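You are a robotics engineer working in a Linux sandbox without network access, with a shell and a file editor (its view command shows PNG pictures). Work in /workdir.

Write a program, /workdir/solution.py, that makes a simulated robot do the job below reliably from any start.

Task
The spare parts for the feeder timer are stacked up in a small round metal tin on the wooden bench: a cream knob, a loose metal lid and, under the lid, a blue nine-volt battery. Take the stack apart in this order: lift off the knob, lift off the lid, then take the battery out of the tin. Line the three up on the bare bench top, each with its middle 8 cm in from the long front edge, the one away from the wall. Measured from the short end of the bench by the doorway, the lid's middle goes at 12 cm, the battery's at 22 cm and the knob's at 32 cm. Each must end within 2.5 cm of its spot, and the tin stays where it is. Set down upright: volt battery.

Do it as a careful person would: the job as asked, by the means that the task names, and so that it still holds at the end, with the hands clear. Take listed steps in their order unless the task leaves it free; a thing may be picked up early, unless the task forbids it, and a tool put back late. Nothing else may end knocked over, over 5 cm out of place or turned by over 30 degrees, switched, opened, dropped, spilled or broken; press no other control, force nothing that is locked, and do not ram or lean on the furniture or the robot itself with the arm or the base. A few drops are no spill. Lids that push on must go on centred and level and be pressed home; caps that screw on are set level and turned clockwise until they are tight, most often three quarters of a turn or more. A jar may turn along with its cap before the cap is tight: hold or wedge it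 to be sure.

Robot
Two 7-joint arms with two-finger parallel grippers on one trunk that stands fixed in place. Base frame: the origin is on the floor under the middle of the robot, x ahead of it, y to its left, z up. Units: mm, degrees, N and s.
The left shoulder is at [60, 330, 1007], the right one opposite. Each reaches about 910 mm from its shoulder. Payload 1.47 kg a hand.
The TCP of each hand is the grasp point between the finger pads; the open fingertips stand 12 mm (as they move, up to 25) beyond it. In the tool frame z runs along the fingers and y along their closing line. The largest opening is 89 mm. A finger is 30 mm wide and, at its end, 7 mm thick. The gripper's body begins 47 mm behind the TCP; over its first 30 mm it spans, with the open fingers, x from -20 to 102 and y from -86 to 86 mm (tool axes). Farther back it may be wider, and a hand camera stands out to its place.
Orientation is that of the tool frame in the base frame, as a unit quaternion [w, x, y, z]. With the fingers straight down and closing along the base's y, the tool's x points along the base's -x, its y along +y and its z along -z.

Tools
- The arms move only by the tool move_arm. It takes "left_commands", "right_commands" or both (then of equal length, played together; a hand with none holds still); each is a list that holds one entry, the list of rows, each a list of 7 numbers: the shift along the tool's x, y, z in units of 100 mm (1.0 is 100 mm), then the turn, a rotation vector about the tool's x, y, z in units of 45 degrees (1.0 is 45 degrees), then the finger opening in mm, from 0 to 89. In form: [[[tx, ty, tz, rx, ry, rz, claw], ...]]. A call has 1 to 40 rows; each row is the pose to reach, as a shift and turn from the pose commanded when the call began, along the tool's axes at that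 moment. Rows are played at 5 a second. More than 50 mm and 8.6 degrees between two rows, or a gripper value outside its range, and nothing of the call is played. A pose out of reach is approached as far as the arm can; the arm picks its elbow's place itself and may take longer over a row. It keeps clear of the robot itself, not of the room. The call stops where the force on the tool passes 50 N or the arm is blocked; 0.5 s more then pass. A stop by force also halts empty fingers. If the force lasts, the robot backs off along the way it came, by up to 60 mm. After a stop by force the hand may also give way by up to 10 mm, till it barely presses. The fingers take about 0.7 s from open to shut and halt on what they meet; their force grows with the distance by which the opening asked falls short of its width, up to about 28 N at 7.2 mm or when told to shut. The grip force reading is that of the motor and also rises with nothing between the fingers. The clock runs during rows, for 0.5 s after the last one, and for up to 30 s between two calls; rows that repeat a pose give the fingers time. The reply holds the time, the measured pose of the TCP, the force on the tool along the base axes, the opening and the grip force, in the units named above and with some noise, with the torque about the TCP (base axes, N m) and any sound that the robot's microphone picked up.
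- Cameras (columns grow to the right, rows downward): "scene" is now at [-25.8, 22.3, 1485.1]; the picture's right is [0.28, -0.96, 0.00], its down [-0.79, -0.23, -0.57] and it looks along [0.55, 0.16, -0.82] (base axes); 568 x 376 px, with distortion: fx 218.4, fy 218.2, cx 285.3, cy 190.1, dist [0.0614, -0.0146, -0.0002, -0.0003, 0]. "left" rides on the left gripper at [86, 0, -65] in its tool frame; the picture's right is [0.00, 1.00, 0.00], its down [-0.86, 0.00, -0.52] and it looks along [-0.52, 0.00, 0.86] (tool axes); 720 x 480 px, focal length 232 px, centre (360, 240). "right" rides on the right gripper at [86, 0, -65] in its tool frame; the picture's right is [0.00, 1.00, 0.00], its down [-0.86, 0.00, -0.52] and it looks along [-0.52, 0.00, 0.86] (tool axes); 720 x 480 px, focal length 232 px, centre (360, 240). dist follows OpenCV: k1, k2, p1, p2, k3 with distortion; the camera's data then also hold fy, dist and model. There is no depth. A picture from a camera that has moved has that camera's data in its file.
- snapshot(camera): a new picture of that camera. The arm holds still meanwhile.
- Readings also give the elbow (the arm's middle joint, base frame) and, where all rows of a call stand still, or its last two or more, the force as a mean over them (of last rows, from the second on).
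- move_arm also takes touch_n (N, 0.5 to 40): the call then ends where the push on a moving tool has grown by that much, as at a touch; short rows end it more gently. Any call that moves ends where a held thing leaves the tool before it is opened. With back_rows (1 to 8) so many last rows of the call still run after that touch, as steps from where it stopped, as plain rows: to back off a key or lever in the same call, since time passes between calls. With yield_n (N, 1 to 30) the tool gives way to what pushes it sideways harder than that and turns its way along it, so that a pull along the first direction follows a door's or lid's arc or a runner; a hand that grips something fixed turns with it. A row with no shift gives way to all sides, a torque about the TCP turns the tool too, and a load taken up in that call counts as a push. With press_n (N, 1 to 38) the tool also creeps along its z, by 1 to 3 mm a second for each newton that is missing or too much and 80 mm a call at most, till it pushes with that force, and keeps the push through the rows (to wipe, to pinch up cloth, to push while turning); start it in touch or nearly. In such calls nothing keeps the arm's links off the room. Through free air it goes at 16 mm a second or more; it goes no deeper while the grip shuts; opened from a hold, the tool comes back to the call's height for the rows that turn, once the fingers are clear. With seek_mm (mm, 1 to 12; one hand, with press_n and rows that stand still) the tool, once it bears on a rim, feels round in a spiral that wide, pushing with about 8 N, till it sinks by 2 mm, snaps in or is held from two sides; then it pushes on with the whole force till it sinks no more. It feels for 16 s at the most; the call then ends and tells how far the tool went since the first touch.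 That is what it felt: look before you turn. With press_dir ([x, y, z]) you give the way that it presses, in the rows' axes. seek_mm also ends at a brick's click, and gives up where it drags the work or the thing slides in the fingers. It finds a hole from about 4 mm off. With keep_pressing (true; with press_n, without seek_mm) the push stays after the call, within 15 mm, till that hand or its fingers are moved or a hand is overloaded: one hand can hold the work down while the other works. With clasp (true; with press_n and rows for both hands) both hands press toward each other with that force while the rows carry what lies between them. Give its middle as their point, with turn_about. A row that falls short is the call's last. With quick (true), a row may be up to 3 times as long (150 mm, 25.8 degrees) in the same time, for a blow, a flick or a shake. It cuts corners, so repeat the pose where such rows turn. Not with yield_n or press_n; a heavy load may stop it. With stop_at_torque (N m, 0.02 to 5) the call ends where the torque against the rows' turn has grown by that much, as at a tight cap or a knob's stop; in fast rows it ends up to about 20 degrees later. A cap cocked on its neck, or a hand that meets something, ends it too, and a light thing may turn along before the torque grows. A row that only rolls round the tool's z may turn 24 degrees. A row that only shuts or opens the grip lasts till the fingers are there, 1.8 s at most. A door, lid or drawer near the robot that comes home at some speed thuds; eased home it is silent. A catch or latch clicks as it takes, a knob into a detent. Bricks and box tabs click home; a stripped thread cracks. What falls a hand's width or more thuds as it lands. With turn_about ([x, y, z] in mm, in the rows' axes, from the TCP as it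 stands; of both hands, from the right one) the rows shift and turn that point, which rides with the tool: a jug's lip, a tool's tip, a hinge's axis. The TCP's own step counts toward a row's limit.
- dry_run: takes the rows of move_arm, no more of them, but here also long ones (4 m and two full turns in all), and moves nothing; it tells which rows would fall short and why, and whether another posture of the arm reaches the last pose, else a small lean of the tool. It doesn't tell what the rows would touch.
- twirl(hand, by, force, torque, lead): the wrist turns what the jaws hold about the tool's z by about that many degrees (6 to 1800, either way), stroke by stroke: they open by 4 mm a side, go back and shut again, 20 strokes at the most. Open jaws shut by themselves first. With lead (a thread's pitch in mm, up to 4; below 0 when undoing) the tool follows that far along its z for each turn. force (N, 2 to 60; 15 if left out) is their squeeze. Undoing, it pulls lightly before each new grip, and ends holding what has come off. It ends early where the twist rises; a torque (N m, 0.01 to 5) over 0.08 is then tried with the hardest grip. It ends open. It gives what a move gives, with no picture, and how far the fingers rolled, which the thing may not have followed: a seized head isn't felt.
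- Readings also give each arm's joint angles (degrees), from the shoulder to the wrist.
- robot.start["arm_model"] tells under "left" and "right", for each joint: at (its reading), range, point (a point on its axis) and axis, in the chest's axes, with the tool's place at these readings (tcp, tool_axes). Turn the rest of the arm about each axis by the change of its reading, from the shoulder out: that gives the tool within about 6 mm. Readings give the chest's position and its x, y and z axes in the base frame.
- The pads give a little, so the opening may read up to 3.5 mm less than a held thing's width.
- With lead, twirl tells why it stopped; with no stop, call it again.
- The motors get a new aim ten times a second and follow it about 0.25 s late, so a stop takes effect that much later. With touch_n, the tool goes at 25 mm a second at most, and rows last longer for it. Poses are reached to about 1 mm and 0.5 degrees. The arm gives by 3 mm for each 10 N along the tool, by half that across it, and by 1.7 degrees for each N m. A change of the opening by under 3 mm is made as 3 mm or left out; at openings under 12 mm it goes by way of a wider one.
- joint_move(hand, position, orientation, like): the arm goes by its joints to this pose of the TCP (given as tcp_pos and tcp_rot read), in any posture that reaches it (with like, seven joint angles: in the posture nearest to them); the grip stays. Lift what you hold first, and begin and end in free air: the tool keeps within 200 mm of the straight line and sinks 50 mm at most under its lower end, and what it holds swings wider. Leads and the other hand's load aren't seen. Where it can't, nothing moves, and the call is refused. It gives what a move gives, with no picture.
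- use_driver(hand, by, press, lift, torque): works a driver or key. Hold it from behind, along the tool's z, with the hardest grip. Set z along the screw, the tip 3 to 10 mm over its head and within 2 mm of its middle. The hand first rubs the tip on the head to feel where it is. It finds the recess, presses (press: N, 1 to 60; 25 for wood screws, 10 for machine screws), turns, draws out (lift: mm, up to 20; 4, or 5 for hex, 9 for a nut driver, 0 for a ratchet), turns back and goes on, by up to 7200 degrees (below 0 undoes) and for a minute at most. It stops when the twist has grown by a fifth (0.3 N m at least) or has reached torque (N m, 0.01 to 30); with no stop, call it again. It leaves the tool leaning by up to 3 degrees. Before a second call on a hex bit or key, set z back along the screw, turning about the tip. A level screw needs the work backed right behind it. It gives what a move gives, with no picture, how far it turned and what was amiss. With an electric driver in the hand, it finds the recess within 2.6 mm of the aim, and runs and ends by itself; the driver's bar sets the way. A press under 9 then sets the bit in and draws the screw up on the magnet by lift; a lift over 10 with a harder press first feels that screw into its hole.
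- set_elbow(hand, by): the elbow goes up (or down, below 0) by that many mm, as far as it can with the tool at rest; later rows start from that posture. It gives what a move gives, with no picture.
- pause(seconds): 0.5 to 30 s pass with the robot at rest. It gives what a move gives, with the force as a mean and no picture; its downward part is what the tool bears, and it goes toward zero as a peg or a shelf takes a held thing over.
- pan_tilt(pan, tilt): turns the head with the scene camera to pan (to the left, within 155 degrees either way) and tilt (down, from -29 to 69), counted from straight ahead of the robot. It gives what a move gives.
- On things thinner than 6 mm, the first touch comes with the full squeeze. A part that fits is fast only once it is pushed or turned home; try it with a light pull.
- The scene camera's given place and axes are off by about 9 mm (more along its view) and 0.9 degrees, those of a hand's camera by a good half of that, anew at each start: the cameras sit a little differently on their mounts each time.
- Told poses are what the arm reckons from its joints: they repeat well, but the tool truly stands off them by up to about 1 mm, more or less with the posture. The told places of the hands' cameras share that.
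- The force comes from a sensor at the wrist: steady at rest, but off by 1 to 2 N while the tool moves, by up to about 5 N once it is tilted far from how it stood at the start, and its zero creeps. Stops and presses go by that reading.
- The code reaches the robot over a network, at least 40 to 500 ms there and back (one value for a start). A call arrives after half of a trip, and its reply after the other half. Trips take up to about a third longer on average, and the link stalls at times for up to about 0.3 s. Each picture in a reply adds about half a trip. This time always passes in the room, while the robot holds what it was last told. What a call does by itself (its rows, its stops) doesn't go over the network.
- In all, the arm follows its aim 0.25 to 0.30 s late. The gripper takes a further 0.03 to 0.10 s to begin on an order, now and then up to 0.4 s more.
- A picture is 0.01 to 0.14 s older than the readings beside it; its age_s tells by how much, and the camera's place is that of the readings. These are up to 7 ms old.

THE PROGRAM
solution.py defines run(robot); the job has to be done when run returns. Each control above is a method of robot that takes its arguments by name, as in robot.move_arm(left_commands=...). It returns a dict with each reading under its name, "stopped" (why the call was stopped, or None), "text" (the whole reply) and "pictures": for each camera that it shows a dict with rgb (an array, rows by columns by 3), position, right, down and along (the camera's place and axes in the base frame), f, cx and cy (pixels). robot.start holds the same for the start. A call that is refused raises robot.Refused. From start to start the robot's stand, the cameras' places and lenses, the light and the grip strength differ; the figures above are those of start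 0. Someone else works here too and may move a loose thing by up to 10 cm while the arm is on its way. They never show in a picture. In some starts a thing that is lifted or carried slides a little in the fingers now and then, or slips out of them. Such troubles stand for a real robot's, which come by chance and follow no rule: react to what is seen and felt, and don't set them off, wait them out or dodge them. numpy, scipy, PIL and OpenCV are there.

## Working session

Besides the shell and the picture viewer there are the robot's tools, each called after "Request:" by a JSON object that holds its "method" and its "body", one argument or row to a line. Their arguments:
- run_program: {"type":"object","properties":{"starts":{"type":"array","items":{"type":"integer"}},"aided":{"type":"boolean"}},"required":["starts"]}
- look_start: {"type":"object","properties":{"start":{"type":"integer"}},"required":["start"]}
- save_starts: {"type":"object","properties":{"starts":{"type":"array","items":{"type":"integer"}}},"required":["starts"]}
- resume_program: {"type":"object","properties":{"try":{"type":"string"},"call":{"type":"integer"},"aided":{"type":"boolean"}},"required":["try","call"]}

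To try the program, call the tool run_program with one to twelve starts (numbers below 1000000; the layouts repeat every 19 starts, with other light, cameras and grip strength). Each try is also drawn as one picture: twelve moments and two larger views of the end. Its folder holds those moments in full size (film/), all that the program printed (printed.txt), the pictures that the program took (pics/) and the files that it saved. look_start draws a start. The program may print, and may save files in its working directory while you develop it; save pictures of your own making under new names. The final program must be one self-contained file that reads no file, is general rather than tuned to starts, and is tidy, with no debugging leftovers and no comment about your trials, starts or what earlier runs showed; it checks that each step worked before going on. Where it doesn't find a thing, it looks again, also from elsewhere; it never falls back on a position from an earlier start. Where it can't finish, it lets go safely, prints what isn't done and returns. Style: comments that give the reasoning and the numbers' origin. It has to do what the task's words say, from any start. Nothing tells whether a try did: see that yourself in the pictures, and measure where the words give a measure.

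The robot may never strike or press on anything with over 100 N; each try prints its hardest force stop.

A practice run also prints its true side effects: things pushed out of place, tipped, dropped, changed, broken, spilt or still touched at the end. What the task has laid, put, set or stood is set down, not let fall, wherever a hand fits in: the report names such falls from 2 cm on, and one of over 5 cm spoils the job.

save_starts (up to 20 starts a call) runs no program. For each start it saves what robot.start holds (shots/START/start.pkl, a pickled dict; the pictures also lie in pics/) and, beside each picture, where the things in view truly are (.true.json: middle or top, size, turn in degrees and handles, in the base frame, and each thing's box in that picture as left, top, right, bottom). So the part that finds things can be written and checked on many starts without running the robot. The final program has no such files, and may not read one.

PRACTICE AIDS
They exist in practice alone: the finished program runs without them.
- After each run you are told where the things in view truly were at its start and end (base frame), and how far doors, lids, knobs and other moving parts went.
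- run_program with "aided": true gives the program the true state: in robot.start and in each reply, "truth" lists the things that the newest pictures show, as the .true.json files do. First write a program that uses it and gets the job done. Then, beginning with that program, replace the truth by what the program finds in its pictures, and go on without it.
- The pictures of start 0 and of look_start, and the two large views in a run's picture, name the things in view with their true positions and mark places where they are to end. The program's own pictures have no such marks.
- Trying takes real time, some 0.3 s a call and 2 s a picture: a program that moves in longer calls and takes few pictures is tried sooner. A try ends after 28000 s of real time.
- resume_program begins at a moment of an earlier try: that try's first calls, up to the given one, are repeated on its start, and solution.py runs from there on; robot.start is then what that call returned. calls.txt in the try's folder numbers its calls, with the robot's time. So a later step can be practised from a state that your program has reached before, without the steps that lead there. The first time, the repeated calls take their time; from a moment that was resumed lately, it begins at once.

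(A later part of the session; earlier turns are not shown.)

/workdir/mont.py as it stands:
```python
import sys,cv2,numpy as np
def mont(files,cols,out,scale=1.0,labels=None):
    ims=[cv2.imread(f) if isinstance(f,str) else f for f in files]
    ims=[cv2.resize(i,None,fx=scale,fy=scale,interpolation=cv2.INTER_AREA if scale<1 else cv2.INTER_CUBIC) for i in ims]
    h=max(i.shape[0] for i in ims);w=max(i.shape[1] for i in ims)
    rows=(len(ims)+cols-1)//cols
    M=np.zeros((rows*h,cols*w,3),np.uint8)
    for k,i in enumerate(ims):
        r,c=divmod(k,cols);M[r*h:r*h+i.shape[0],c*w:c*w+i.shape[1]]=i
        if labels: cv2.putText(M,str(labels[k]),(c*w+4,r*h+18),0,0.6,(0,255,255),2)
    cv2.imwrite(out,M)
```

View /workdir/v/a.png

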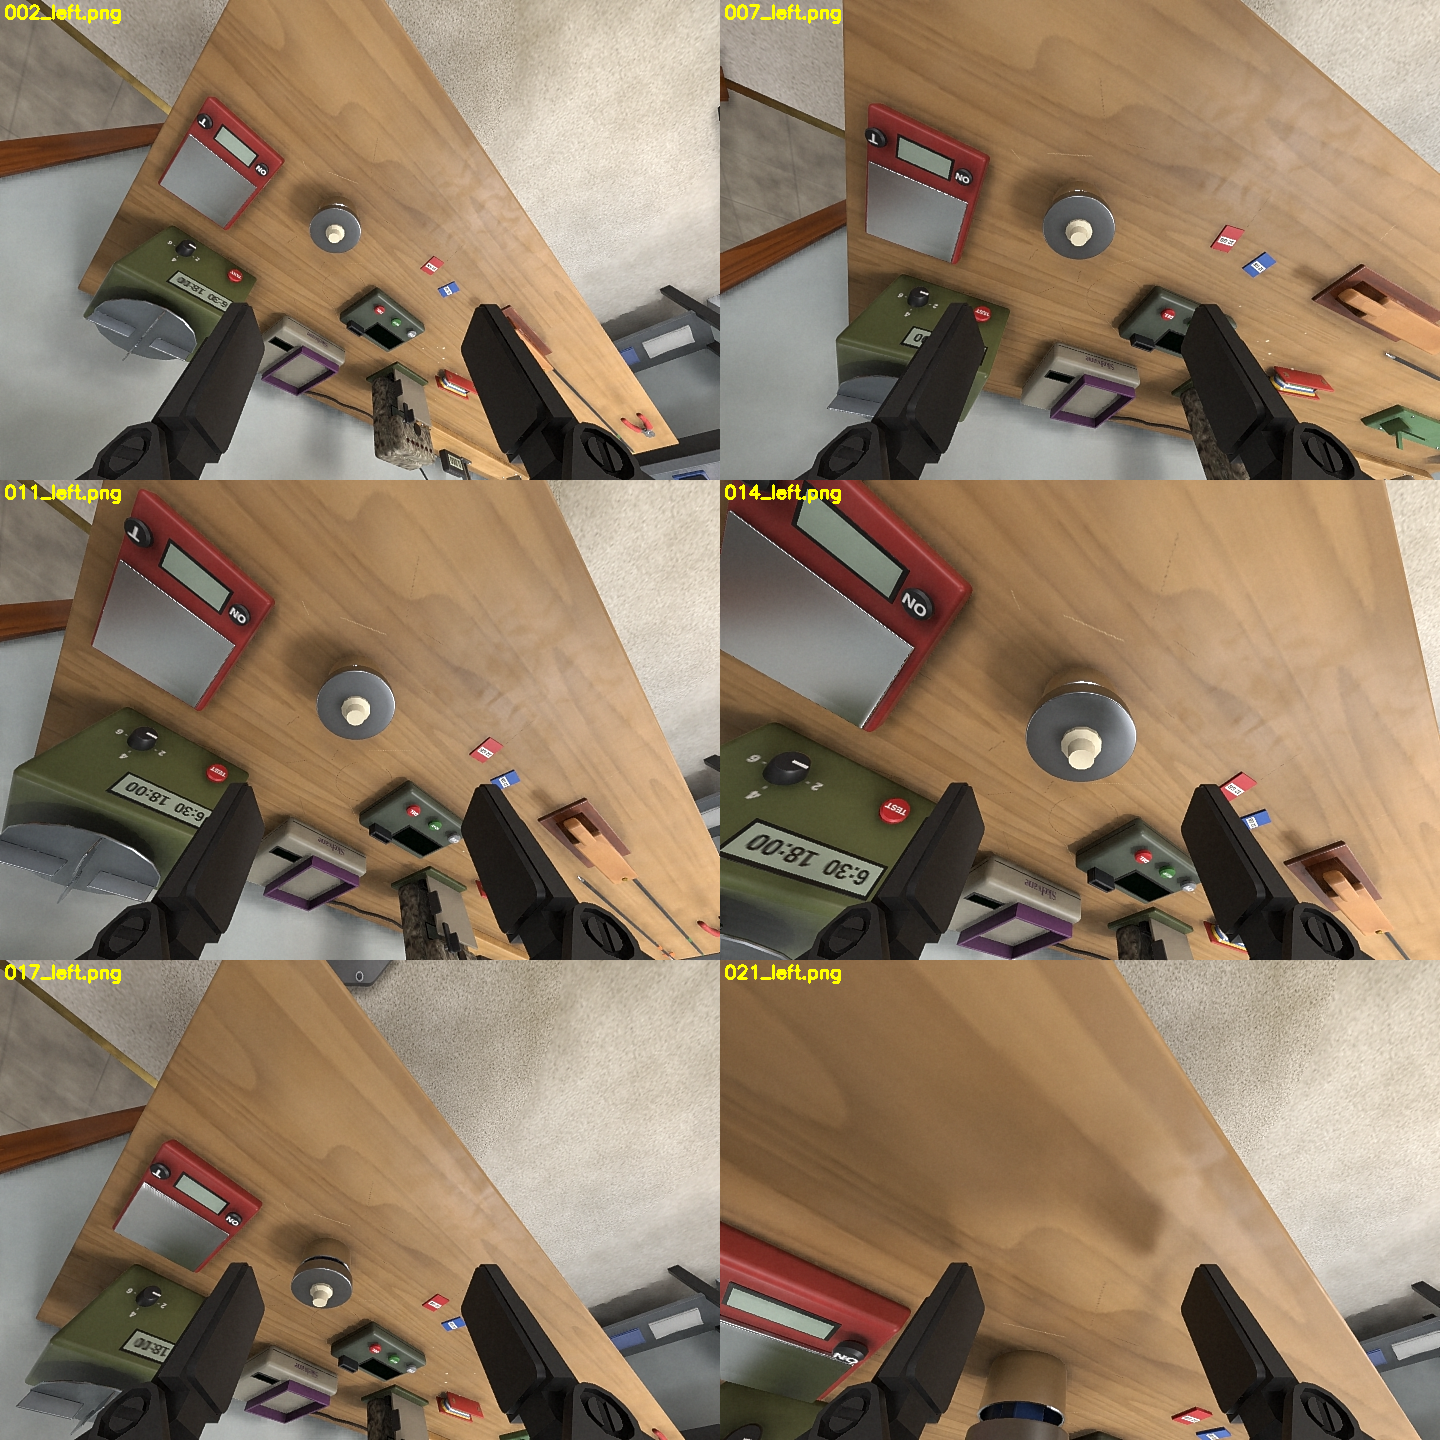

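View /workdir/runs/002_start0/film.png

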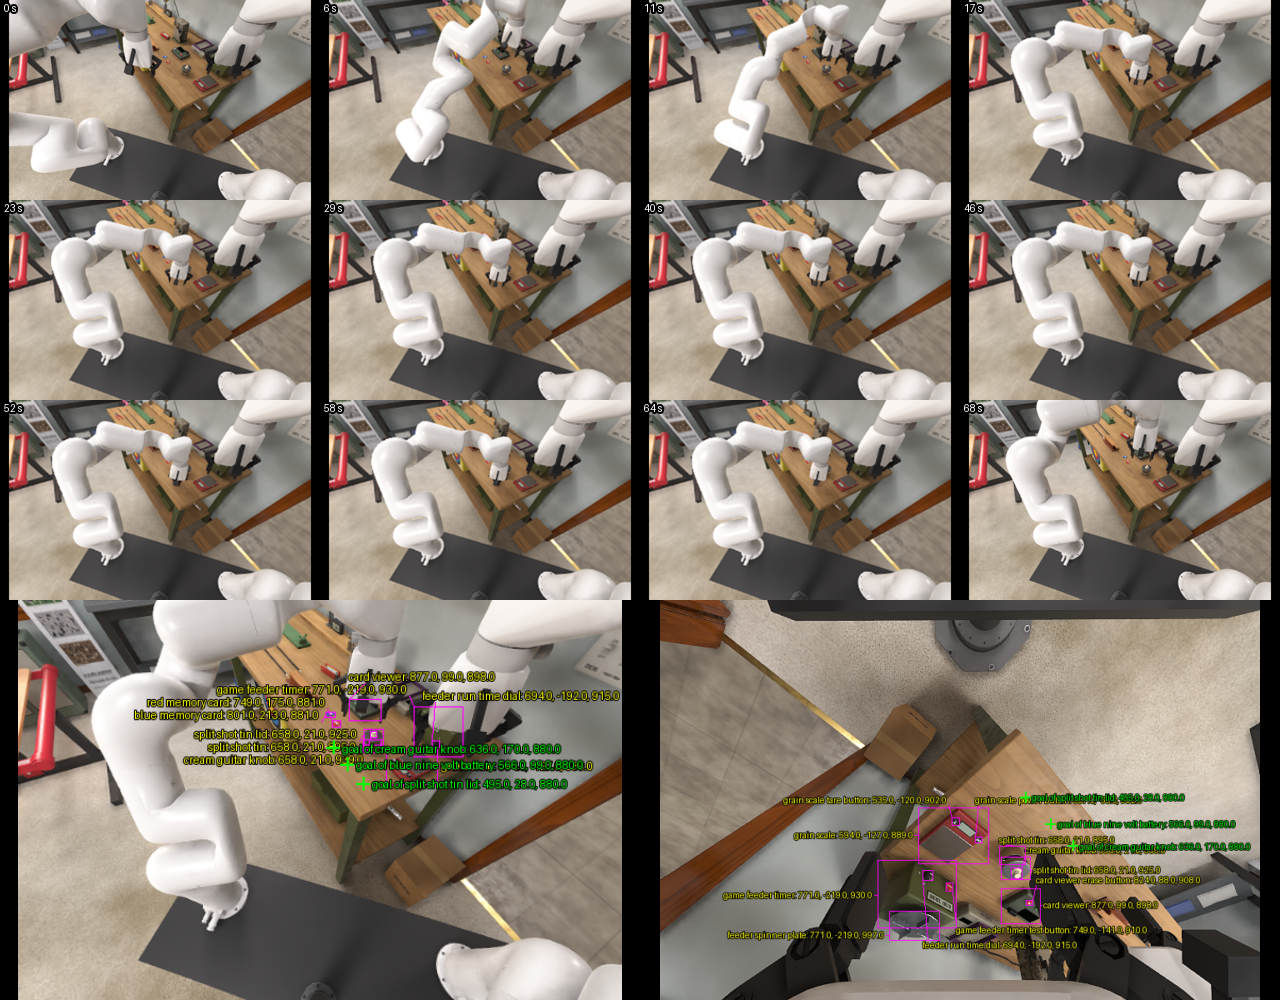

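```bash
cd /workdir; cat > solution.py <<'E'
import numpy as np, pickle
from scipy.spatial.transform import Rotation as Ro

def down(yaw, pitch=0):
    return (Ro.from_euler('z',yaw,degrees=True)*Ro.from_euler('y',180,degrees=True)*Ro.from_euler('y',pitch,degrees=True))
def tip(w): return np.interp(w,[0,17,22,36,50,66,78,89],[25,25.1,25,24.4,22.9,19.6,16.2,12.3])
class Arm:
    def __init__(s,robot,hand):
        s.r=robot;s.h=hand;s.last=robot.start;s.grip=89; s.sync()
    def sync(s): s.cp=s.p; s.cR=s.R
    @property
    def p(s): return np.array(s.last[s.h+'_tcp_pos'],float)
    @property
    def R(s): return Ro.from_quat(s.last[s.h+'_tcp_rot'],scalar_first=True)
    @property
    def w(s): return s.last[s.h+'_width']
    def go(s,p=None,R=None,grip=None,step=40,hold=0,**kw):
        p=s.cp if p is None else np.array(p,float); R=s.cR if R is None else R
        if grip is not None: s.grip=grip
        d=s.cR.inv().apply(p-s.cp); w=(s.cR.inv()*R).as_rotvec(degrees=True)
        n=int(max(1,np.ceil(np.linalg.norm(d)/step),np.ceil(np.linalg.norm(w)/8)))
        rows=[[*(d*k/n/100),*(w*k/n/45),s.grip] for k in list(range(1,n+1))+[n]*hold]
        s.last=l=s.r.move_arm(**{s.h+'_commands':[[list(map(float,r)) for r in rows]]},**kw)
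        s.cp,s.cR=p,R
        if l['stopped'] or 'out of reach' in l['text']: s.sync()
        extra=[x for x in l['text'].split('\n') if not x.startswith(('left_','right_','chest','head','t:','left joints','right joints'))]
        print('go',p.round(1),'err',(s.p-p).round(1),'ang',round(np.degrees((s.R.inv()*R).magnitude()),2),'w',l[s.h+'_width'],l[s.h+'_grasp_force'],'F',l[s.h+'_wrist_force'],'t',l['t'],extra)
        return l

N={'knob':'cream guitar knob','lid':'split shot tin lid','bat':'blue nine volt battery','tin':'split shot tin'}
def run(robot):
    L=Arm(robot,'left')
    T={t['name']:t for t in robot.start['truth']}
    b=T['archery bench']; a=np.radians(b['yaw']); u=np.array([np.cos(a),np.sin(a),0]); v=np.array([u[1],-u[0],0])
    c=np.array(b['top'])-u*b['size'][0]/2-v*b['size'][1]/2
    Z=np.array([0,0,1.])
    log=[]
    def snap(tag):
        r=robot.snapshot(camera='left'); log.append((tag,r,L.last))
        T.update({t['name']:t for t in r['truth']})
        s={t['name']:t for t in r['truth']}
        print('SNAP',tag,[(k,s[n]['centre'],s[n]['yaw'],s[n]['tilt']) for k,n in N.items() if n in s])
    R=down(45)
    L.go(c+u*130+v*100+Z*220,R); snap('survey')
    for key,U,wid,opening,above in (('knob',320,15,45,3),('lid',120,66,89,1),('bat',220,17,45,29)):
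        for attempt in range(3):
            t=T[N[key]]; p=np.array(t['centre'])
            L.go([p[0],p[1],995],R,grip=opening); snap(key+' over')
            t=T[N[key]]
            if np.linalg.norm(np.array(t['centre'])-p)>3:
                print('MOVED'); continue
            p[2]=t['foot_top_z'][0]+above+tip(wid)
            L.go(p,step=12,hold=1); snap(key+' at')
            t=T[N[key]]
            if np.linalg.norm(np.array(t['centre'])[:2]-p[:2])>3:
                print('MOVED2'); L.go([p[0],p[1],995]); continue
            L.go(grip=wid+6,hold=1)
            L.go(grip=0,hold=2)
            L.go(p+Z*{'knob':12,'lid':18,'bat':34}[key],step=10); snap(key+' lifted')
            g=c+u*U+v*80
            L.go([g[0],g[1],L.cp[2]],step=25)
            if L.w<5:
                print('LOST'); snap('lost'); L.go(L.cp+Z*40,grip=89); snap('lost2'); break
            L.go(g+Z*(above+tip(wid)+8),step=20)
            L.go(g+Z*(tip(wid)-2),step=2,touch_n=2); snap(key+' down')
            L.go(grip=opening,hold=2)
            L.go([g[0],g[1],995],step=25); snap(key+' left')
            break
    L.go(c+u*130+v*100+Z*220,R,grip=89); snap('end')
    pickle.dump(log,open('log.pkl','wb'))
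E
```

```text
(no output)
```

Request:
{"method": "run_program", "body": {
  "starts": [0,1],
  "aided": true
}}

```text
start 0: the program ran to its end; ended at 55 s after 49 calls; force stops 0; side effects: none; picture: runs/003_start0/film.png
truly, at the start (base frame, mm): cream guitar knob middle [658.0, 21.0, 939.0], turned 45.0 degrees; archery bench top [1146.0, 339.0, 880.0], turned 45.0 degrees; split shot tin lid middle [658.0, 21.0, 925.0], turned 45.0 degrees; split shot tin middle [658.0, 21.0, 895.0], turned 45.0 degrees; grain scale tare button middle [535.0, -120.0, 902.0], slid to -0.0 (shut 0.0, open 3.0); grain scale power button middle [587.0, -68.0, 902.0], slid to -0.0 (shut 0.0, open 3.0); grain scale middle [594.0, -127.0, 889.0], turned -135.0 degrees; feeder run time dial middle [694.0, -192.0, 915.0], turned to 0.0 degrees (shut 0.0, open 180.0); feeder spinner plate middle [771.0, -219.0, 997.0], turned to 0.0 degrees (shut 0.0, open 360.0)
truly, at the end (base frame, mm): cream guitar knob middle [666.0, 170.0, 887.0], turned 45.0 degrees; archery bench top [1146.0, 339.0, 880.0], turned 45.0 degrees; split shot tin lid middle [524.0, 26.0, 886.0], turned 45.0 degrees; blue nine volt battery middle [594.0, 98.0, 902.0], turned 45.0 degrees; split shot tin middle [658.0, 21.0, 895.0], turned 45.0 degrees; grain scale power button middle [587.0, -68.0, 902.0], slid to -0.0 (shut 0.0, open 3.0); grain scale tare button middle [535.0, -120.0, 902.0], slid to -0.0 (shut 0.0, open 3.0); grain scale middle [594.0, -127.0, 889.0], turned -135.0 degrees; feeder run time dial middle [694.0, -192.0, 915.0], turned to 0.0 degrees (shut 0.0, open 180.0); game feeder timer test button middle [749.0, -141.0, 910.0], slid to -0.0 (shut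 0.0, open 3.0); red memory card middle [749.0, 175.0, 881.0], turned -125.0 degrees; feeder spinner plate middle [771.0, -219.0, 997.0], turned to 0.0 degrees (shut 0.0, open 360.0); card viewer erase button middle [824.0, 88.0, 908.0], slid to -0.0 (shut 0.0, open 3.0); game feeder timer middle [771.0, -219.0, 930.0], turned -135.0 degrees; card viewer next button middle [856.0, 120.0, 908.0], slid to -0.0 (shut 0.0, open 3.0); blue memory card middle [801.0, 213.0, 881.0], turned -145.0 degrees
truly, parts that move: grain scale tare button slides from 0 (shut) to 3 (open) mm: -0 at the start, -0 to -0 on the way, -0 at the end; grain scale power button slides from 0 (shut) to 3 (open) mm: -0 at the start, -0 to -0 on the way, -0 at the end; feeder run time dial turns from 0 (shut) to 180 (open) degrees: 0 at the start, 0 to 0 on the way, 0 at the end; feeder spinner plate turns from 0 (shut) to 360 (open) degrees: 0 at the start, 0 to 0 on the way, 0 at the end; game feeder timer test button slides from 0 (shut) to 3 (open) mm: -0 at the start, -0 to -0 on the way, -0 at the end; card viewer erase button slides from 0 (shut) to 3 (open) mm: -0 at the start, -0 to -0 on the way, -0 at the end; card viewer next button slides from 0 (shut) to 3 (open) mm: -0 at the start, -0 to -0 on the way, -0 at the end; card viewer power button slides from 0 (shut) to 3 (open) mm: -0 at the start, -0 to -0 on the way, -0 at the end
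go [523.7  27.9 995. ] err [ 0.2  0.4 -0.7] ang 0.11 w 88.8 0.1 F [0.3, -0.1, -0.4] t 35.6 []
SNAP lid left [('knob', [666.0, 170.0, 887.0], 45.0, 0), ('lid', [524.0, 26.0, 886.0], 45.0, 0), ('bat', [658.0, 21.0, 906.0], 45.0, 0), ('tin', [658.0, 21.0, 895.0], 45.0, 0)]
go [658.  21. 995.] err [-0.2  0.1  1.5] ang 0.16 w 44.9 0.0 F [0.0, 0.2, -0.1] t 38.1 []
SNAP bat over [('knob', [666.0, 170.0, 887.0], 45.0, 0), ('lid', [524.0, 26.0, 886.0], 45.0, 0), ('bat', [658.0, 21.0, 906.0], 45.0, 0), ('tin', [658.0, 21.0, 895.0], 45.0, 0)]
go [658.   21.  938.1] err [0.1 0.  0.3] ang 0.12 w 44.9 0.0 F [-0.1, 0.0, 0.1] t 40.9 []
SNAP bat at [('knob', [666.0, 170.0, 887.0], 45.0, 0), ('lid', [524.0, 26.0, 886.0], 45.0, 0), ('bat', [658.0, 21.0, 906.0], 45.0, 0), ('tin', [658.0, 21.0, 895.0], 45.0, 0)]
go [658.   21.  938.1] err [0.1 0.  0.6] ang 0.12 w 22.8 0.0 F [0.0, 0.1, 0.1] t 42.5 []
go [658.   21.  938.1] err [0.2 0.  0.6] ang 0.16 w 16.8 27.5 F [0.0, 0.1, 0.2] t 44.0 []
go [658.   21.  972.1] err [-0.5  0.7  0. ] ang 0.12 w 16.8 28.2 F [0.1, 0.0, -0.4] t 45.6 []
SNAP bat lifted [('knob', [666.0, 170.0, 887.0], 45.0, 0), ('lid', [524.0, 26.0, 886.0], 45.0, 0), ('bat', [657.0, 21.0, 940.0], 45.0, 0), ('tin', [658.0, 21.0, 895.0], 45.0, 0)]
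go [594.5  98.6 972.1] err [-1.  -0.3 -0.6] ang 0.26 w 16.8 28.1 F [0.3, 0.0, -0.4] t 47.5 []
go [594.5  98.6 942.1] err [-0.7  0.1  0.1] ang 0.16 w 16.8 28.4 F [0.2, 0.0, 0.0] t 48.5 []
go [594.5  98.6 903.1] err [-0.3  0.2 31.1] ang 0.16 w 16.8 28.0 F [0.1, 0.1, 0.1] t 50.5 ["stopped in row 7 (left hand): the force on the tool changed by as much as was asked; the commanded pose now lies on the row's line, as far along as the tool got"]
SNAP bat down [('knob', [666.0, 170.0, 887.0], 45.0, 0), ('lid', [524.0, 26.0, 886.0], 45.0, 0), ('bat', [594.0, 98.0, 903.0], 45.0, 0), ('tin', [658.0, 21.0, 895.0], 45.0, 0)]
go [594.2  98.8 934.2] err [-0.1  0.   0. ] ang 0.0 w 44.9 0.0 F [0.0, 0.2, 0.2] t 52.3 []
go [594.5  98.6 995. ] err [-0.1 -0.1  0.4] ang 0.0 w 44.9 0.0 F [0.2, 0.1, 0.0] t 53.5 []
SNAP bat left [('knob', [666.0, 170.0, 887.0], 45.0, 0), ('lid', [524.0, 26.0, 886.0], 45.0, 0), ('bat', [594.0, 98.0, 902.0], 45.0, 0), ('tin', [658.0, 21.0, 895.0], 45.0, 0)]
go [ 545.    20.8 1100. ] err [-0.3 -0.2 -0.5] ang 0.31 w 88.8 0.0 F [0.1, 0.2, 0.0] t 55.2 []
SNAP end [('knob', [666.0, 170.0, 887.0], 45.0, 0), ('lid', [524.0, 26.0, 886.0], 45.0, 0), ('bat', [594.0, 98.0, 902.0], 45.0, 0), ('tin', [658.0, 21.0, 895.0], 45.0, 0)]

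start 1: the program ran to its end; ended at 57 s after 49 calls; force stops 0; side effects: none; picture: runs/003_start1/film.png
truly, at the start (base frame, mm): cream guitar knob middle [552.0, -14.0, 939.0], turned 45.0 degrees; archery bench top [1040.0, 304.0, 880.0], turned 45.0 degrees; split shot tin lid middle [552.0, -14.0, 925.0], turned 45.0 degrees; split shot tin middle [552.0, -14.0, 895.0], turned 45.0 degrees; grain scale tare button middle [428.0, -156.0, 902.0], slid to -0.0 (shut 0.0, open 3.0); grain scale power button middle [481.0, -103.0, 902.0], slid to -0.0 (shut 0.0, open 3.0); grain scale middle [488.0, -163.0, 889.0], turned -135.0 degrees; feeder run time dial middle [588.0, -228.0, 915.0], turned to 0.0 degrees (shut 0.0, open 180.0); feeder spinner plate middle [665.0, -255.0, 997.0], turned to 0.0 degrees (shut 0.0, open 360.0); game feeder timer test button middle [643.0, -176.0, 910.0], slid to -0.0 (shut 0.0, open 3.0); game feeder timer middle [665.0, -255.0, 930.0], turned -135.0 degrees; red memory card middle [642.0, 139.0, 881.0], turned -125.0 degrees; blue memory card middle [695.0, 178.0, 881.0], turned -145.0 degrees
truly, at the end (base frame, mm): cream guitar knob middle [559.0, 134.0, 887.0], turned 45.0 degrees; archery bench top [1040.0, 304.0, 880.0], turned 45.0 degrees; split shot tin lid middle [417.0, -8.0, 886.0], turned 45.0 degrees; blue nine volt battery middle [488.0, 63.0, 902.0], turned 45.0 degrees; split shot tin middle [552.0, -14.0, 895.0], turned 45.0 degrees; grain scale power button middle [481.0, -103.0, 902.0], slid to -0.0 (shut 0.0, open 3.0); grain scale tare button middle [428.0, -156.0, 902.0], slid to -0.0 (shut 0.0, open 3.0); grain scale middle [488.0, -163.0, 889.0], turned -135.0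 degrees; feeder run time dial middle [588.0, -228.0, 915.0], turned to 0.0 degrees (shut 0.0, open 180.0); game feeder timer test button middle [643.0, -176.0, 910.0], slid to -0.0 (shut 0.0, open 3.0); red memory card middle [642.0, 139.0, 881.0], turned -125.0 degrees; feeder spinner plate middle [665.0, -255.0, 997.0], turned to 0.0 degrees (shut 0.0, open 360.0); card viewer next button middle [750.0, 85.0, 908.0], slid to -0.0 (shut 0.0, open 3.0); game feeder timer middle [665.0, -255.0, 930.0], turned -135.0 degrees; blue memory card middle [695.0, 178.0, 881.0], turned -145.0 degrees; card viewer middle [771.0, 63.0, 898.0], turned -135.0 degrees
truly, parts that move: grain scale tare button slides from 0 (shut) to 3 (open) mm: -0 at the start, -0 to -0 on the way, -0 at the end; grain scale power button slides from 0 (shut) to 3 (open) mm: -0 at the start, -0 to -0 on the way, -0 at the end; feeder run time dial turns from 0 (shut) to 180 (open) degrees: 0 at the start, 0 to 0 on the way, 0 at the end; feeder spinner plate turns from 0 (shut) to 360 (open) degrees: 0 at the start, 0 to 0 on the way, 0 at the end; game feeder timer test button slides from 0 (shut) to 3 (open) mm: -0 at the start, -0 to -0 on the way, -0 at the end; card viewer erase button slides from 0 (shut) to 3 (open) mm: -0 at the start, -0 to -0 on the way, -0 at the end; card viewer next button slides from 0 (shut) to 3 (open) mm: -0 at the start, -0 to -0 on the way, -0 at the end; card viewer power button slides from 0 (shut) to 3 (open) mm: -0 at the start, -0 to -0 on the way, -0 at the end
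 [-0.7  0.4  0.4] ang 0.16 w 88.9 0.1 F [0.2, 0.0, 0.3] t 37.8 []
SNAP lid left [('knob', [559.0, 134.0, 887.0], 45.0, 0), ('lid', [417.0, -8.0, 886.0], 45.0, 0), ('bat', [552.0, -14.0, 906.0], 45.0, 0), ('tin', [552.0, -14.0, 895.0], 45.0, 0)]
go [552. -14. 995.] err [0.  0.1 0.5] ang 0.28 w 45.4 0.1 F [0.3, -0.5, 0.4] t 39.6 []
SNAP bat over [('knob', [559.0, 134.0, 887.0], 45.0, 0), ('lid', [417.0, -8.0, 886.0], 45.0, 0), ('bat', [552.0, -14.0, 906.0], 45.0, 0), ('tin', [552.0, -14.0, 895.0], 45.0, 0)]
go [552.  -14.  938.1] err [-0.7  0.3  0.3] ang 0.28 w 45.4 0.1 F [-0.3, -0.2, 0.4] t 41.8 []
SNAP bat at [('knob', [559.0, 134.0, 887.0], 45.0, 0), ('lid', [417.0, -8.0, 886.0], 45.0, 0), ('bat', [552.0, -14.0, 906.0], 45.0, 0), ('tin', [552.0, -14.0, 895.0], 45.0, 0)]
go [552.  -14.  938.1] err [-0.7  0.3  0.3] ang 0.38 w 23.0 0.0 F [-0.4, 0.2, 0.1] t 43.4 []
go [552.  -14.  938.1] err [-0.7  0.4  0.4] ang 0.38 w 16.9 28.1 F [-0.3, 0.3, 0.0] t 44.9 []
go [552.  -14.  972.1] err [-0.6  0.3  0.2] ang 0.38 w 16.9 27.5 F [-0.1, -0.1, -0.5] t 46.4 []
SNAP bat lifted [('knob', [559.0, 134.0, 887.0], 45.0, 0), ('lid', [417.0, -8.0, 886.0], 45.0, 0), ('bat', [551.0, -14.0, 940.0], 45.0, 0), ('tin', [552.0, -14.0, 895.0], 45.0, 0)]
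go [488.5  63.6 972.1] err [-0.7  0.5 -0.3] ang 0.31 w 16.9 28.3 F [0.1, 0.0, -1.0] t 48.4 []
go [488.5  63.6 942.1] err [-0.9  0.1 -0.2] ang 0.31 w 16.9 28.1 F [-0.2, 0.0, -0.5] t 49.6 []
go [488.5  63.6 903.1] err [-0.7  0.2 31.3] ang 0.38 w 16.9 28.3 F [0.0, 0.1, 0.0] t 51.5 ["stopped in row 6 (left hand): the force on the tool changed by as much as was asked; the commanded pose now lies on the row's line, as far along as the tool got"]
SNAP bat down [('knob', [559.0, 134.0, 887.0], 45.0, 0), ('lid', [417.0, -8.0, 886.0], 45.0, 0), ('bat', [488.0, 63.0, 903.0], 45.0, 0), ('tin', [552.0, -14.0, 895.0], 45.0, 0)]
go [487.8  63.8 934.4] err [0.  0.  0.1] ang 0.0 w 44.6 0.1 F [-0.2, 0.1, -0.1] t 53.3 []
go [488.5  63.6 995. ] err [-0.1  0.  -0.3] ang 0.0 w 44.6 0.0 F [0.2, -0.3, -0.3] t 54.7 []
SNAP bat left [('knob', [559.0, 134.0, 887.0], 45.0, 0), ('lid', [417.0, -8.0, 886.0], 45.0, 0), ('bat', [488.0, 63.0, 902.0], 45.0, 0), ('tin', [552.0, -14.0, 895.0], 45.0, 0)]
go [ 439.   -14.2 1100. ] err [ 6.3  8.7 -6.6] ang 1.14 w 88.9 0.1 F [10.1, 11.3, -9.8] t 56.5 []
SNAP end [('knob', [559.0, 134.0, 887.0], 45.0, 0), ('lid', [417.0, -8.0, 886.0], 45.0, 0), ('bat', [488.0, 63.0, 902.0], 45.0, 0), ('tin', [552.0, -14.0, 895.0], 45.0, 0)]
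```

```bash
cd /workdir; head -32 runs/003_start0/printed.txt | cut -c1-220; python3 -c "
from mont import mont
import glob
f=sorted(glob.glob('runs/003_start0/pics/0*_left.png'))
print(len(f))
idx=(1,3,4,5,7,8,9,10,12,13,14,17)
mont([f[i] for i in idx],3,'v/a.png',0.9,[f[i][-12:] for i in idx])
"
```

```text
go [ 545.    20.8 1100. ] err [ 0.6 -0.1  0.2] ang 0.18 w 88.8 0.1 F [0.1, 0.0, -0.1] t 2.2 []
SNAP survey [('knob', [658.0, 21.0, 939.0], 45.0, 0), ('lid', [658.0, 21.0, 925.0], 45.0, 0), ('tin', [658.0, 21.0, 895.0], 45.0, 0)]
go [658.  21. 995.] err [-0.2  0.3 -0.4] ang 0.25 w 44.9 0.0 F [0.2, 0.2, -0.6] t 4.1 []
SNAP knob over [('knob', [658.0, 21.0, 939.0], 45.0, 0), ('lid', [658.0, 21.0, 925.0], 45.0, 0), ('tin', [658.0, 21.0, 895.0], 45.0, 0)]
go [658.   21.  960.1] err [-0.5  0.6 -0.2] ang 0.35 w 44.9 0.0 F [0.2, 0.2, 0.0] t 5.8 []
SNAP knob at [('knob', [658.0, 21.0, 939.0], 45.0, 0), ('lid', [658.0, 21.0, 925.0], 45.0, 0), ('tin', [658.0, 21.0, 895.0], 45.0, 0)]
go [658.   21.  960.1] err [-0.4  0.5 -0.2] ang 0.25 w 21.2 0.9 F [0.0, 0.0, 0.0] t 7.2 []
go [658.   21.  960.1] err [-0.4  0.5  0.2] ang 0.25 w 20.4 23.6 F [0.2, 0.0, 0.7] t 8.7 []
go [658.   21.  972.1] err [-0.2  0.6 -0.5] ang 0.25 w 20.4 23.1 F [0.1, 0.1, -0.1] t 9.8 []
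SNAP knob lifted [('knob', [658.0, 21.0, 950.0], 45.0, 0), ('lid', [658.0, 21.0, 925.0], 45.0, 0), ('bat', [658.0, 21.0, 906.0], 45.0, 0), ('tin', [658.0, 21.0, 895.0], 45.0, 0)]
go [665.2 169.3 972.1] err [-0.3  0.7 -0.3] ang 0.35 w 20.4 23.2 F [0.0, 0.1, -0.2] t 11.8 []
go [665.2 169.3 916.1] err [0.4 0.5 0.2] ang 0.33 w 20.4 23.4 F [0.0, 0.0, 0.0] t 13.0 []
go [665.2 169.3 903.1] err [0.2 0.4 5.9] ang 0.35 w 20.4 23.6 F [0.3, 0.2, 0.5] t 14.9 ["stopped in row 6 (left hand): the force on the tool changed by as much as was asked; the commanded pose now lies on the row's line,
SNAP knob down [('knob', [666.0, 170.0, 888.0], 45.0, 0), ('lid', [658.0, 21.0, 925.0], 45.0, 0), ('tin', [658.0, 21.0, 895.0], 45.0, 0)]
go [665.4 169.7 909. ] err [0. 0. 0.] ang 0.0 w 44.5 0.1 F [0.1, 0.1, 0.1] t 16.5 []
go [665.2 169.3 995. ] err [-1.   0.3  0.2] ang 0.11 w 44.5 0.0 F [0.2, 0.1, -0.3] t 18.0 []
SNAP knob left [('knob', [666.0, 170.0, 887.0], 45.0, 0), ('lid', [658.0, 21.0, 925.0], 45.0, 0), ('bat', [658.0, 21.0, 906.0], 45.0, 0), ('tin', [658.0, 21.0, 895.0], 45.0, 0)]
go [658.  21. 995.] err [0.6 0.3 0.7] ang 0.21 w 88.4 0.1 F [0.1, -0.2, 0.0] t 20.5 []
SNAP lid over [('knob', [666.0, 170.0, 887.0], 45.0, 0), ('lid', [658.0, 21.0, 925.0], 45.0, 0), ('bat', [658.0, 21.0, 906.0], 45.0, 0), ('tin', [658.0, 21.0, 895.0], 45.0, 0)]
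go [658.   21.  939.6] err [ 1.  -0.1  0.2] ang 0.21 w 88.4 0.0 F [0.2, 0.0, -0.1] t 23.3 []
SNAP lid at [('knob', [666.0, 170.0, 887.0], 45.0, 0), ('lid', [658.0, 21.0, 925.0], 45.0, 0), ('bat', [658.0, 21.0, 906.0], 45.0, 0), ('tin', [658.0, 21.0, 895.0], 45.0, 0)]
go [658.   21.  939.6] err [ 1.  -0.2  0.2] ang 0.21 w 71.6 0.0 F [0.2, 0.1, -0.1] t 24.7 []
go [658.   21.  939.6] err [ 1.  -0.2  0.5] ang 0.21 w 65.7 27.5 F [0.2, 0.1, 0.1] t 26.2 []
go [658.   21.  957.6] err [ 0.8  0.  -0.2] ang 0.21 w 65.7 27.9 F [0.2, 0.1, -0.1] t 27.3 []
SNAP lid lifted [('knob', [666.0, 170.0, 887.0], 45.0, 0), ('lid', [658.0, 20.0, 943.0], 45.0, 0), ('bat', [658.0, 21.0, 906.0], 45.0, 0), ('tin', [658.0, 21.0, 895.0], 45.0, 0)]
go [523.7  27.9 957.6] err [ 0.4 -1.2  0.7] ang 0.18 w 65.7 27.7 F [0.2, 0.0, 0.1] t 29.3 []
go [523.7  27.9 908.6] err [ 1.  -1.3 -0.5] ang 0.18 w 65.7 27.9 F [0.5, 0.3, 0.0] t 30.5 []
go [523.7  27.9 897.6] err [ 0.8 -0.9  3.2] ang 0.24 w 65.7 27.8 F [0.5, 0.0, 0.3] t 32.5 ["stopped in row 6 (left hand): the force on the tool changed by as much as was asked; the commanded pose now lies on the row's li
SNAP lid down [('knob', [666.0, 170.0, 887.0], 45.0, 0), ('lid', [524.0, 26.0, 887.0], 45.0, 0), ('tin', [658.0, 21.0, 895.0], 45.0, 0)]
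go [524.5  27.  900.8] err [-0.1  0.   0.1] ang 0.0 w 88.8 0.1 F [0.3, 0.0, 0.0] t 34.1 []
go [523.7  27.9 995. ] err [ 0.2  0.4 -0.7] ang 0.11 w 88.8 0.1 F [0.3, -0.1, -0.4] t 35.6 []
SNAP lid left [('knob', [666.0, 170.0, 887.0], 45.0, 0), ('lid', [524.0, 26.0, 886.0], 45.0, 0), ('bat', [658.0, 21.0, 906.0], 45.0, 0), ('tin', [658.0, 21.0, 895.0], 45.0, 0)]
18
```

View /workdir/v/a.png

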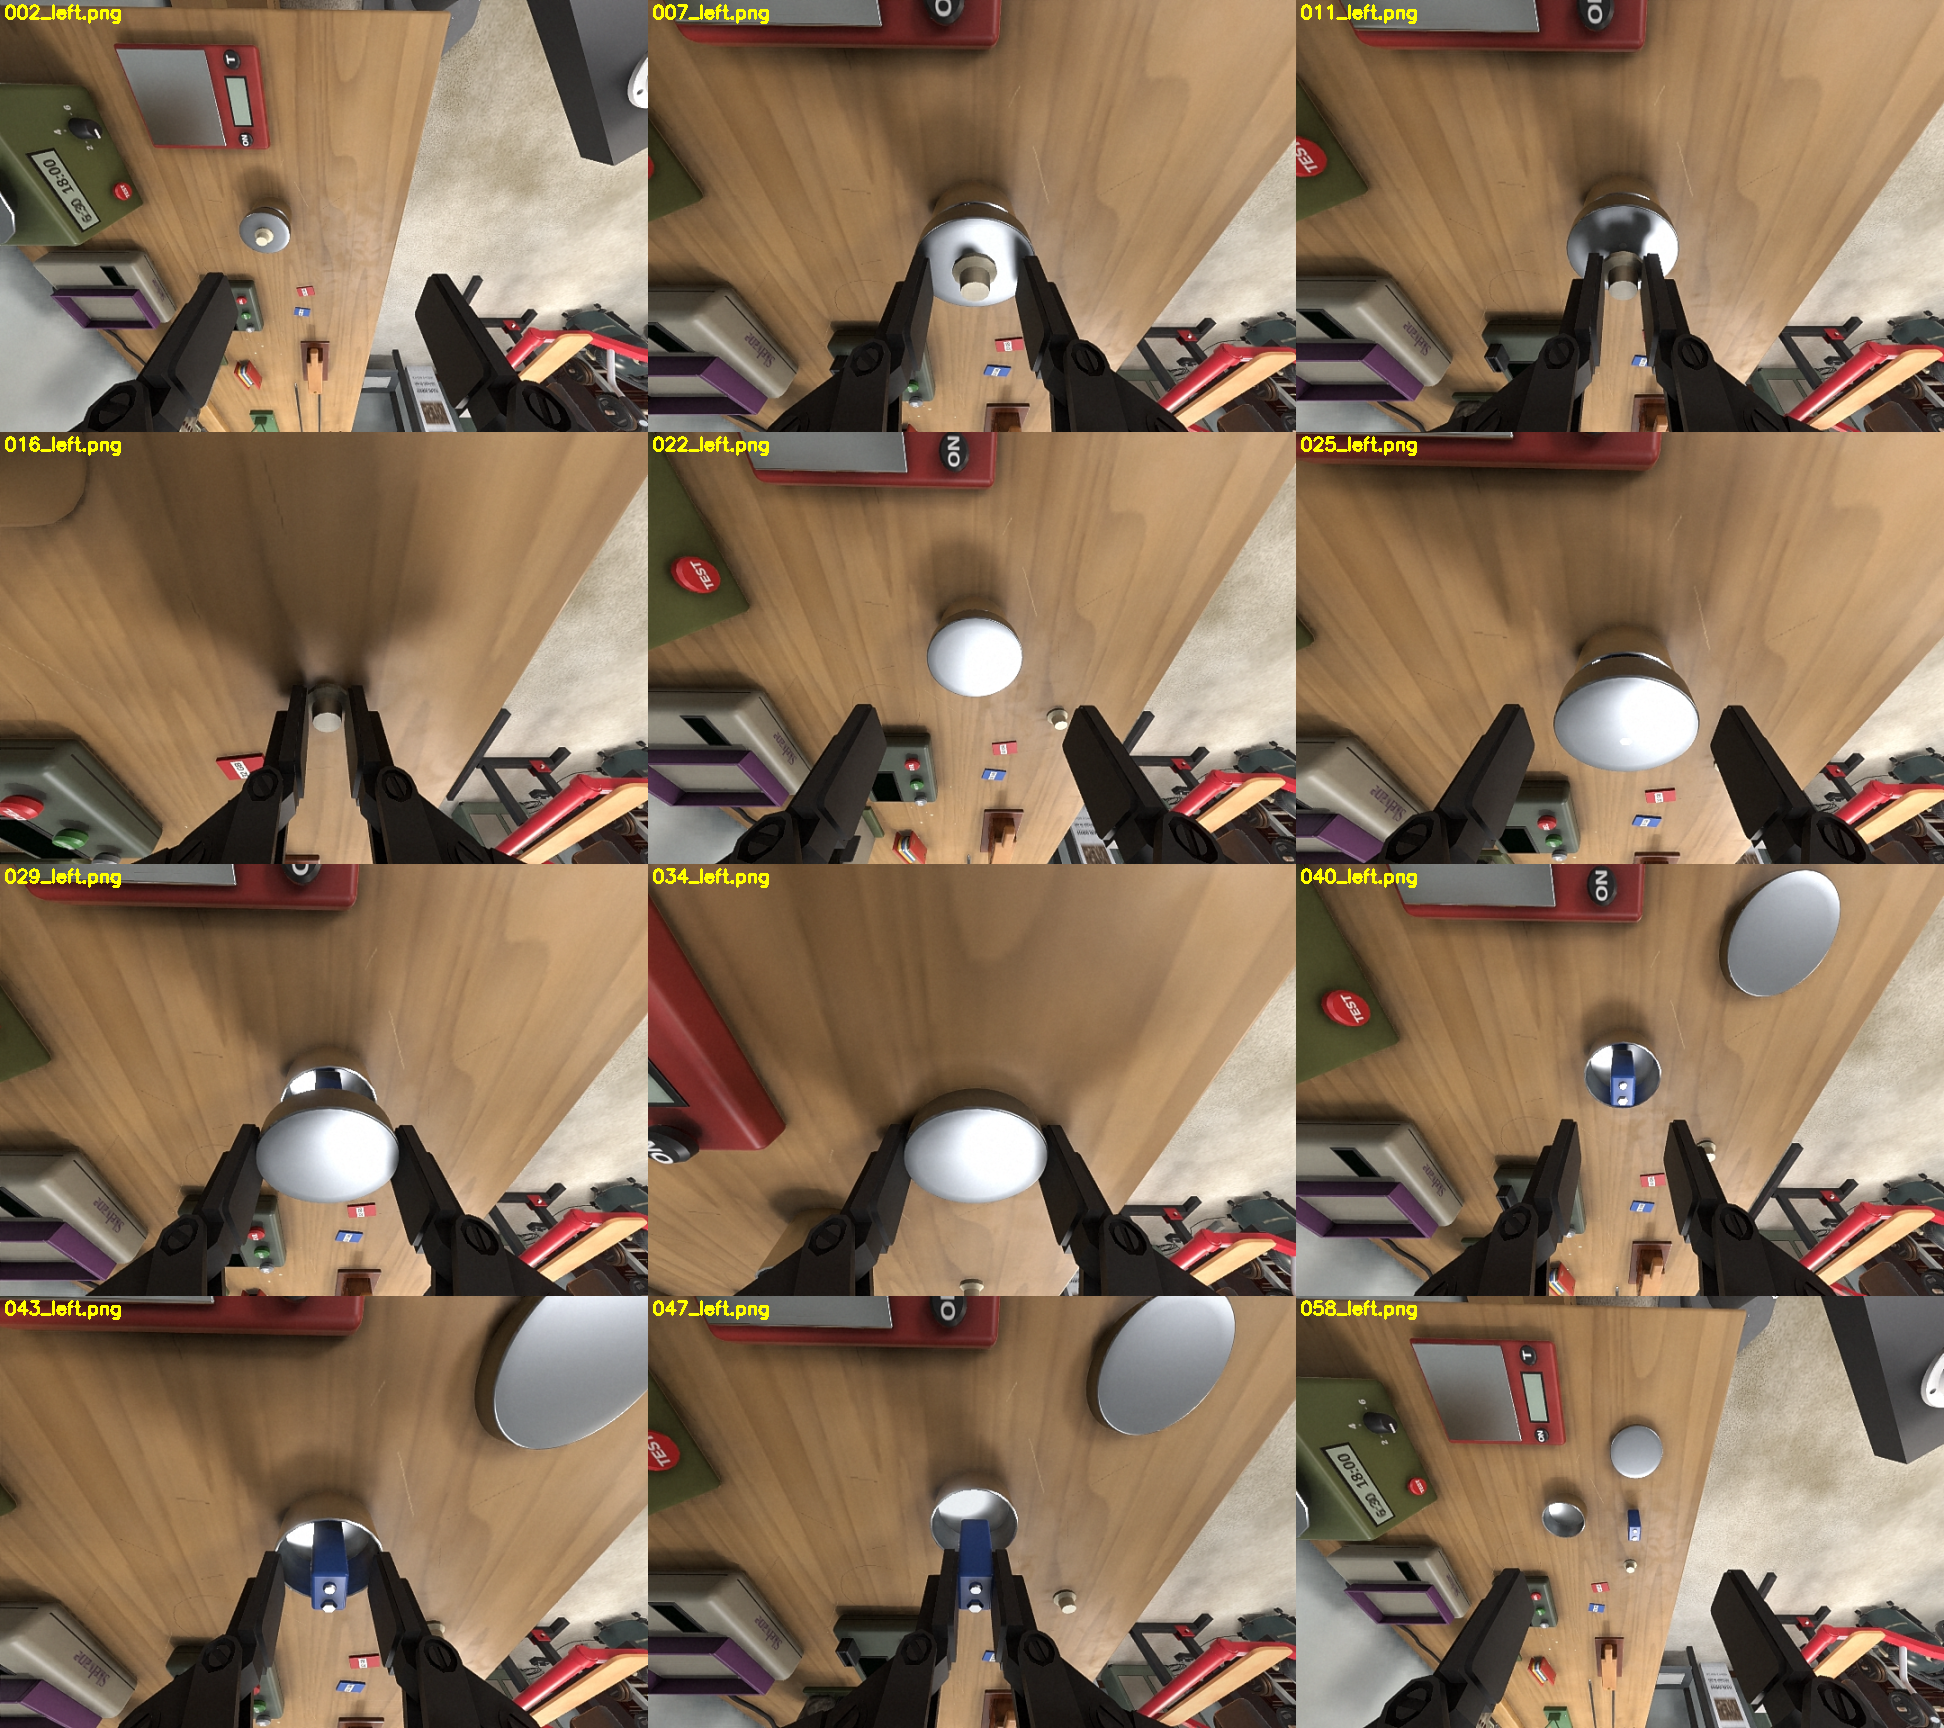

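View /workdir/runs/003_start1/film.png

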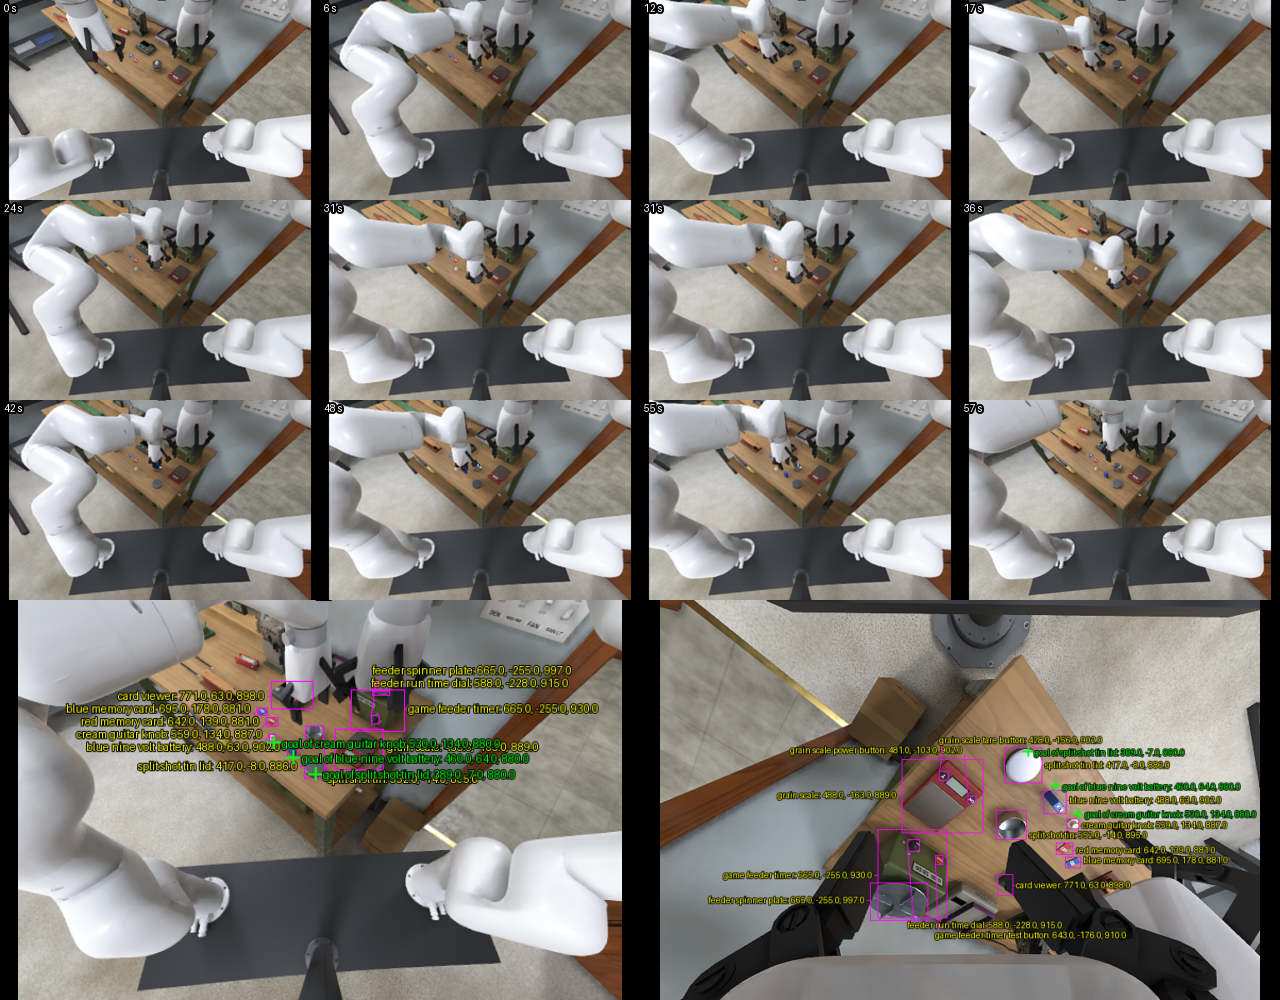

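```bash
cd /workdir; python3 - <<'E'
s=open('solution.py').read()
s=s.replace("import numpy as np, pickle","import numpy as np, pickle\nF=open('trace.txt','w')\ndef tr(*a): print(*a,file=F,flush=True)")
s=s.replace("print('go'","tr('go'").replace("print('SNAP'","tr('SNAP'")
s=s.replace("u*b['size'][0]/2-v*b['size'][1]/2","u*(b['size'][0]/2+20)-v*(b['size'][1]/2+20)")
s=s.replace("    R=down(45)\n","""    R=down(45)
    RA=Arm(robot,'right'); RA.go([280,-380,1170]); L.last=RA.last
    L.go([380,150,1150],down(0)); snap('s0')
    L.go(c+u*150+v*100+Z*200,down(0)); snap('s1')
    L.go(c+u*150+v*100+Z*150,down(100)); snap('s2')
""")
s=s.replace("L.go(c+u*130+v*100+Z*220,R); snap('survey')","L.go(c+u*130+v*120+Z*220,R); snap('survey')")
s=s.replace("; snap(key+' down')","").replace("; snap(key+' left')","")
s=s.replace("if l['stopped'] or","if l['stopped'] and 'as was asked' not in l['stopped']: print(l['t'],l['stopped'])\n        if l['stopped'] or")
s=s.replace("            L.go(g+Z*(above","            snap(key+' carried')\n            L.go(g+Z*(above")
s=s.replace("('knob',320,15,45,3)","('knob',320,20,45,2)")
s=s.replace("L.go(grip=wid+6,hold=1)","L.go(grip=wid+8,hold=1)")
open('solution.py','w').write(s)
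E
```

```text
(no output)
```

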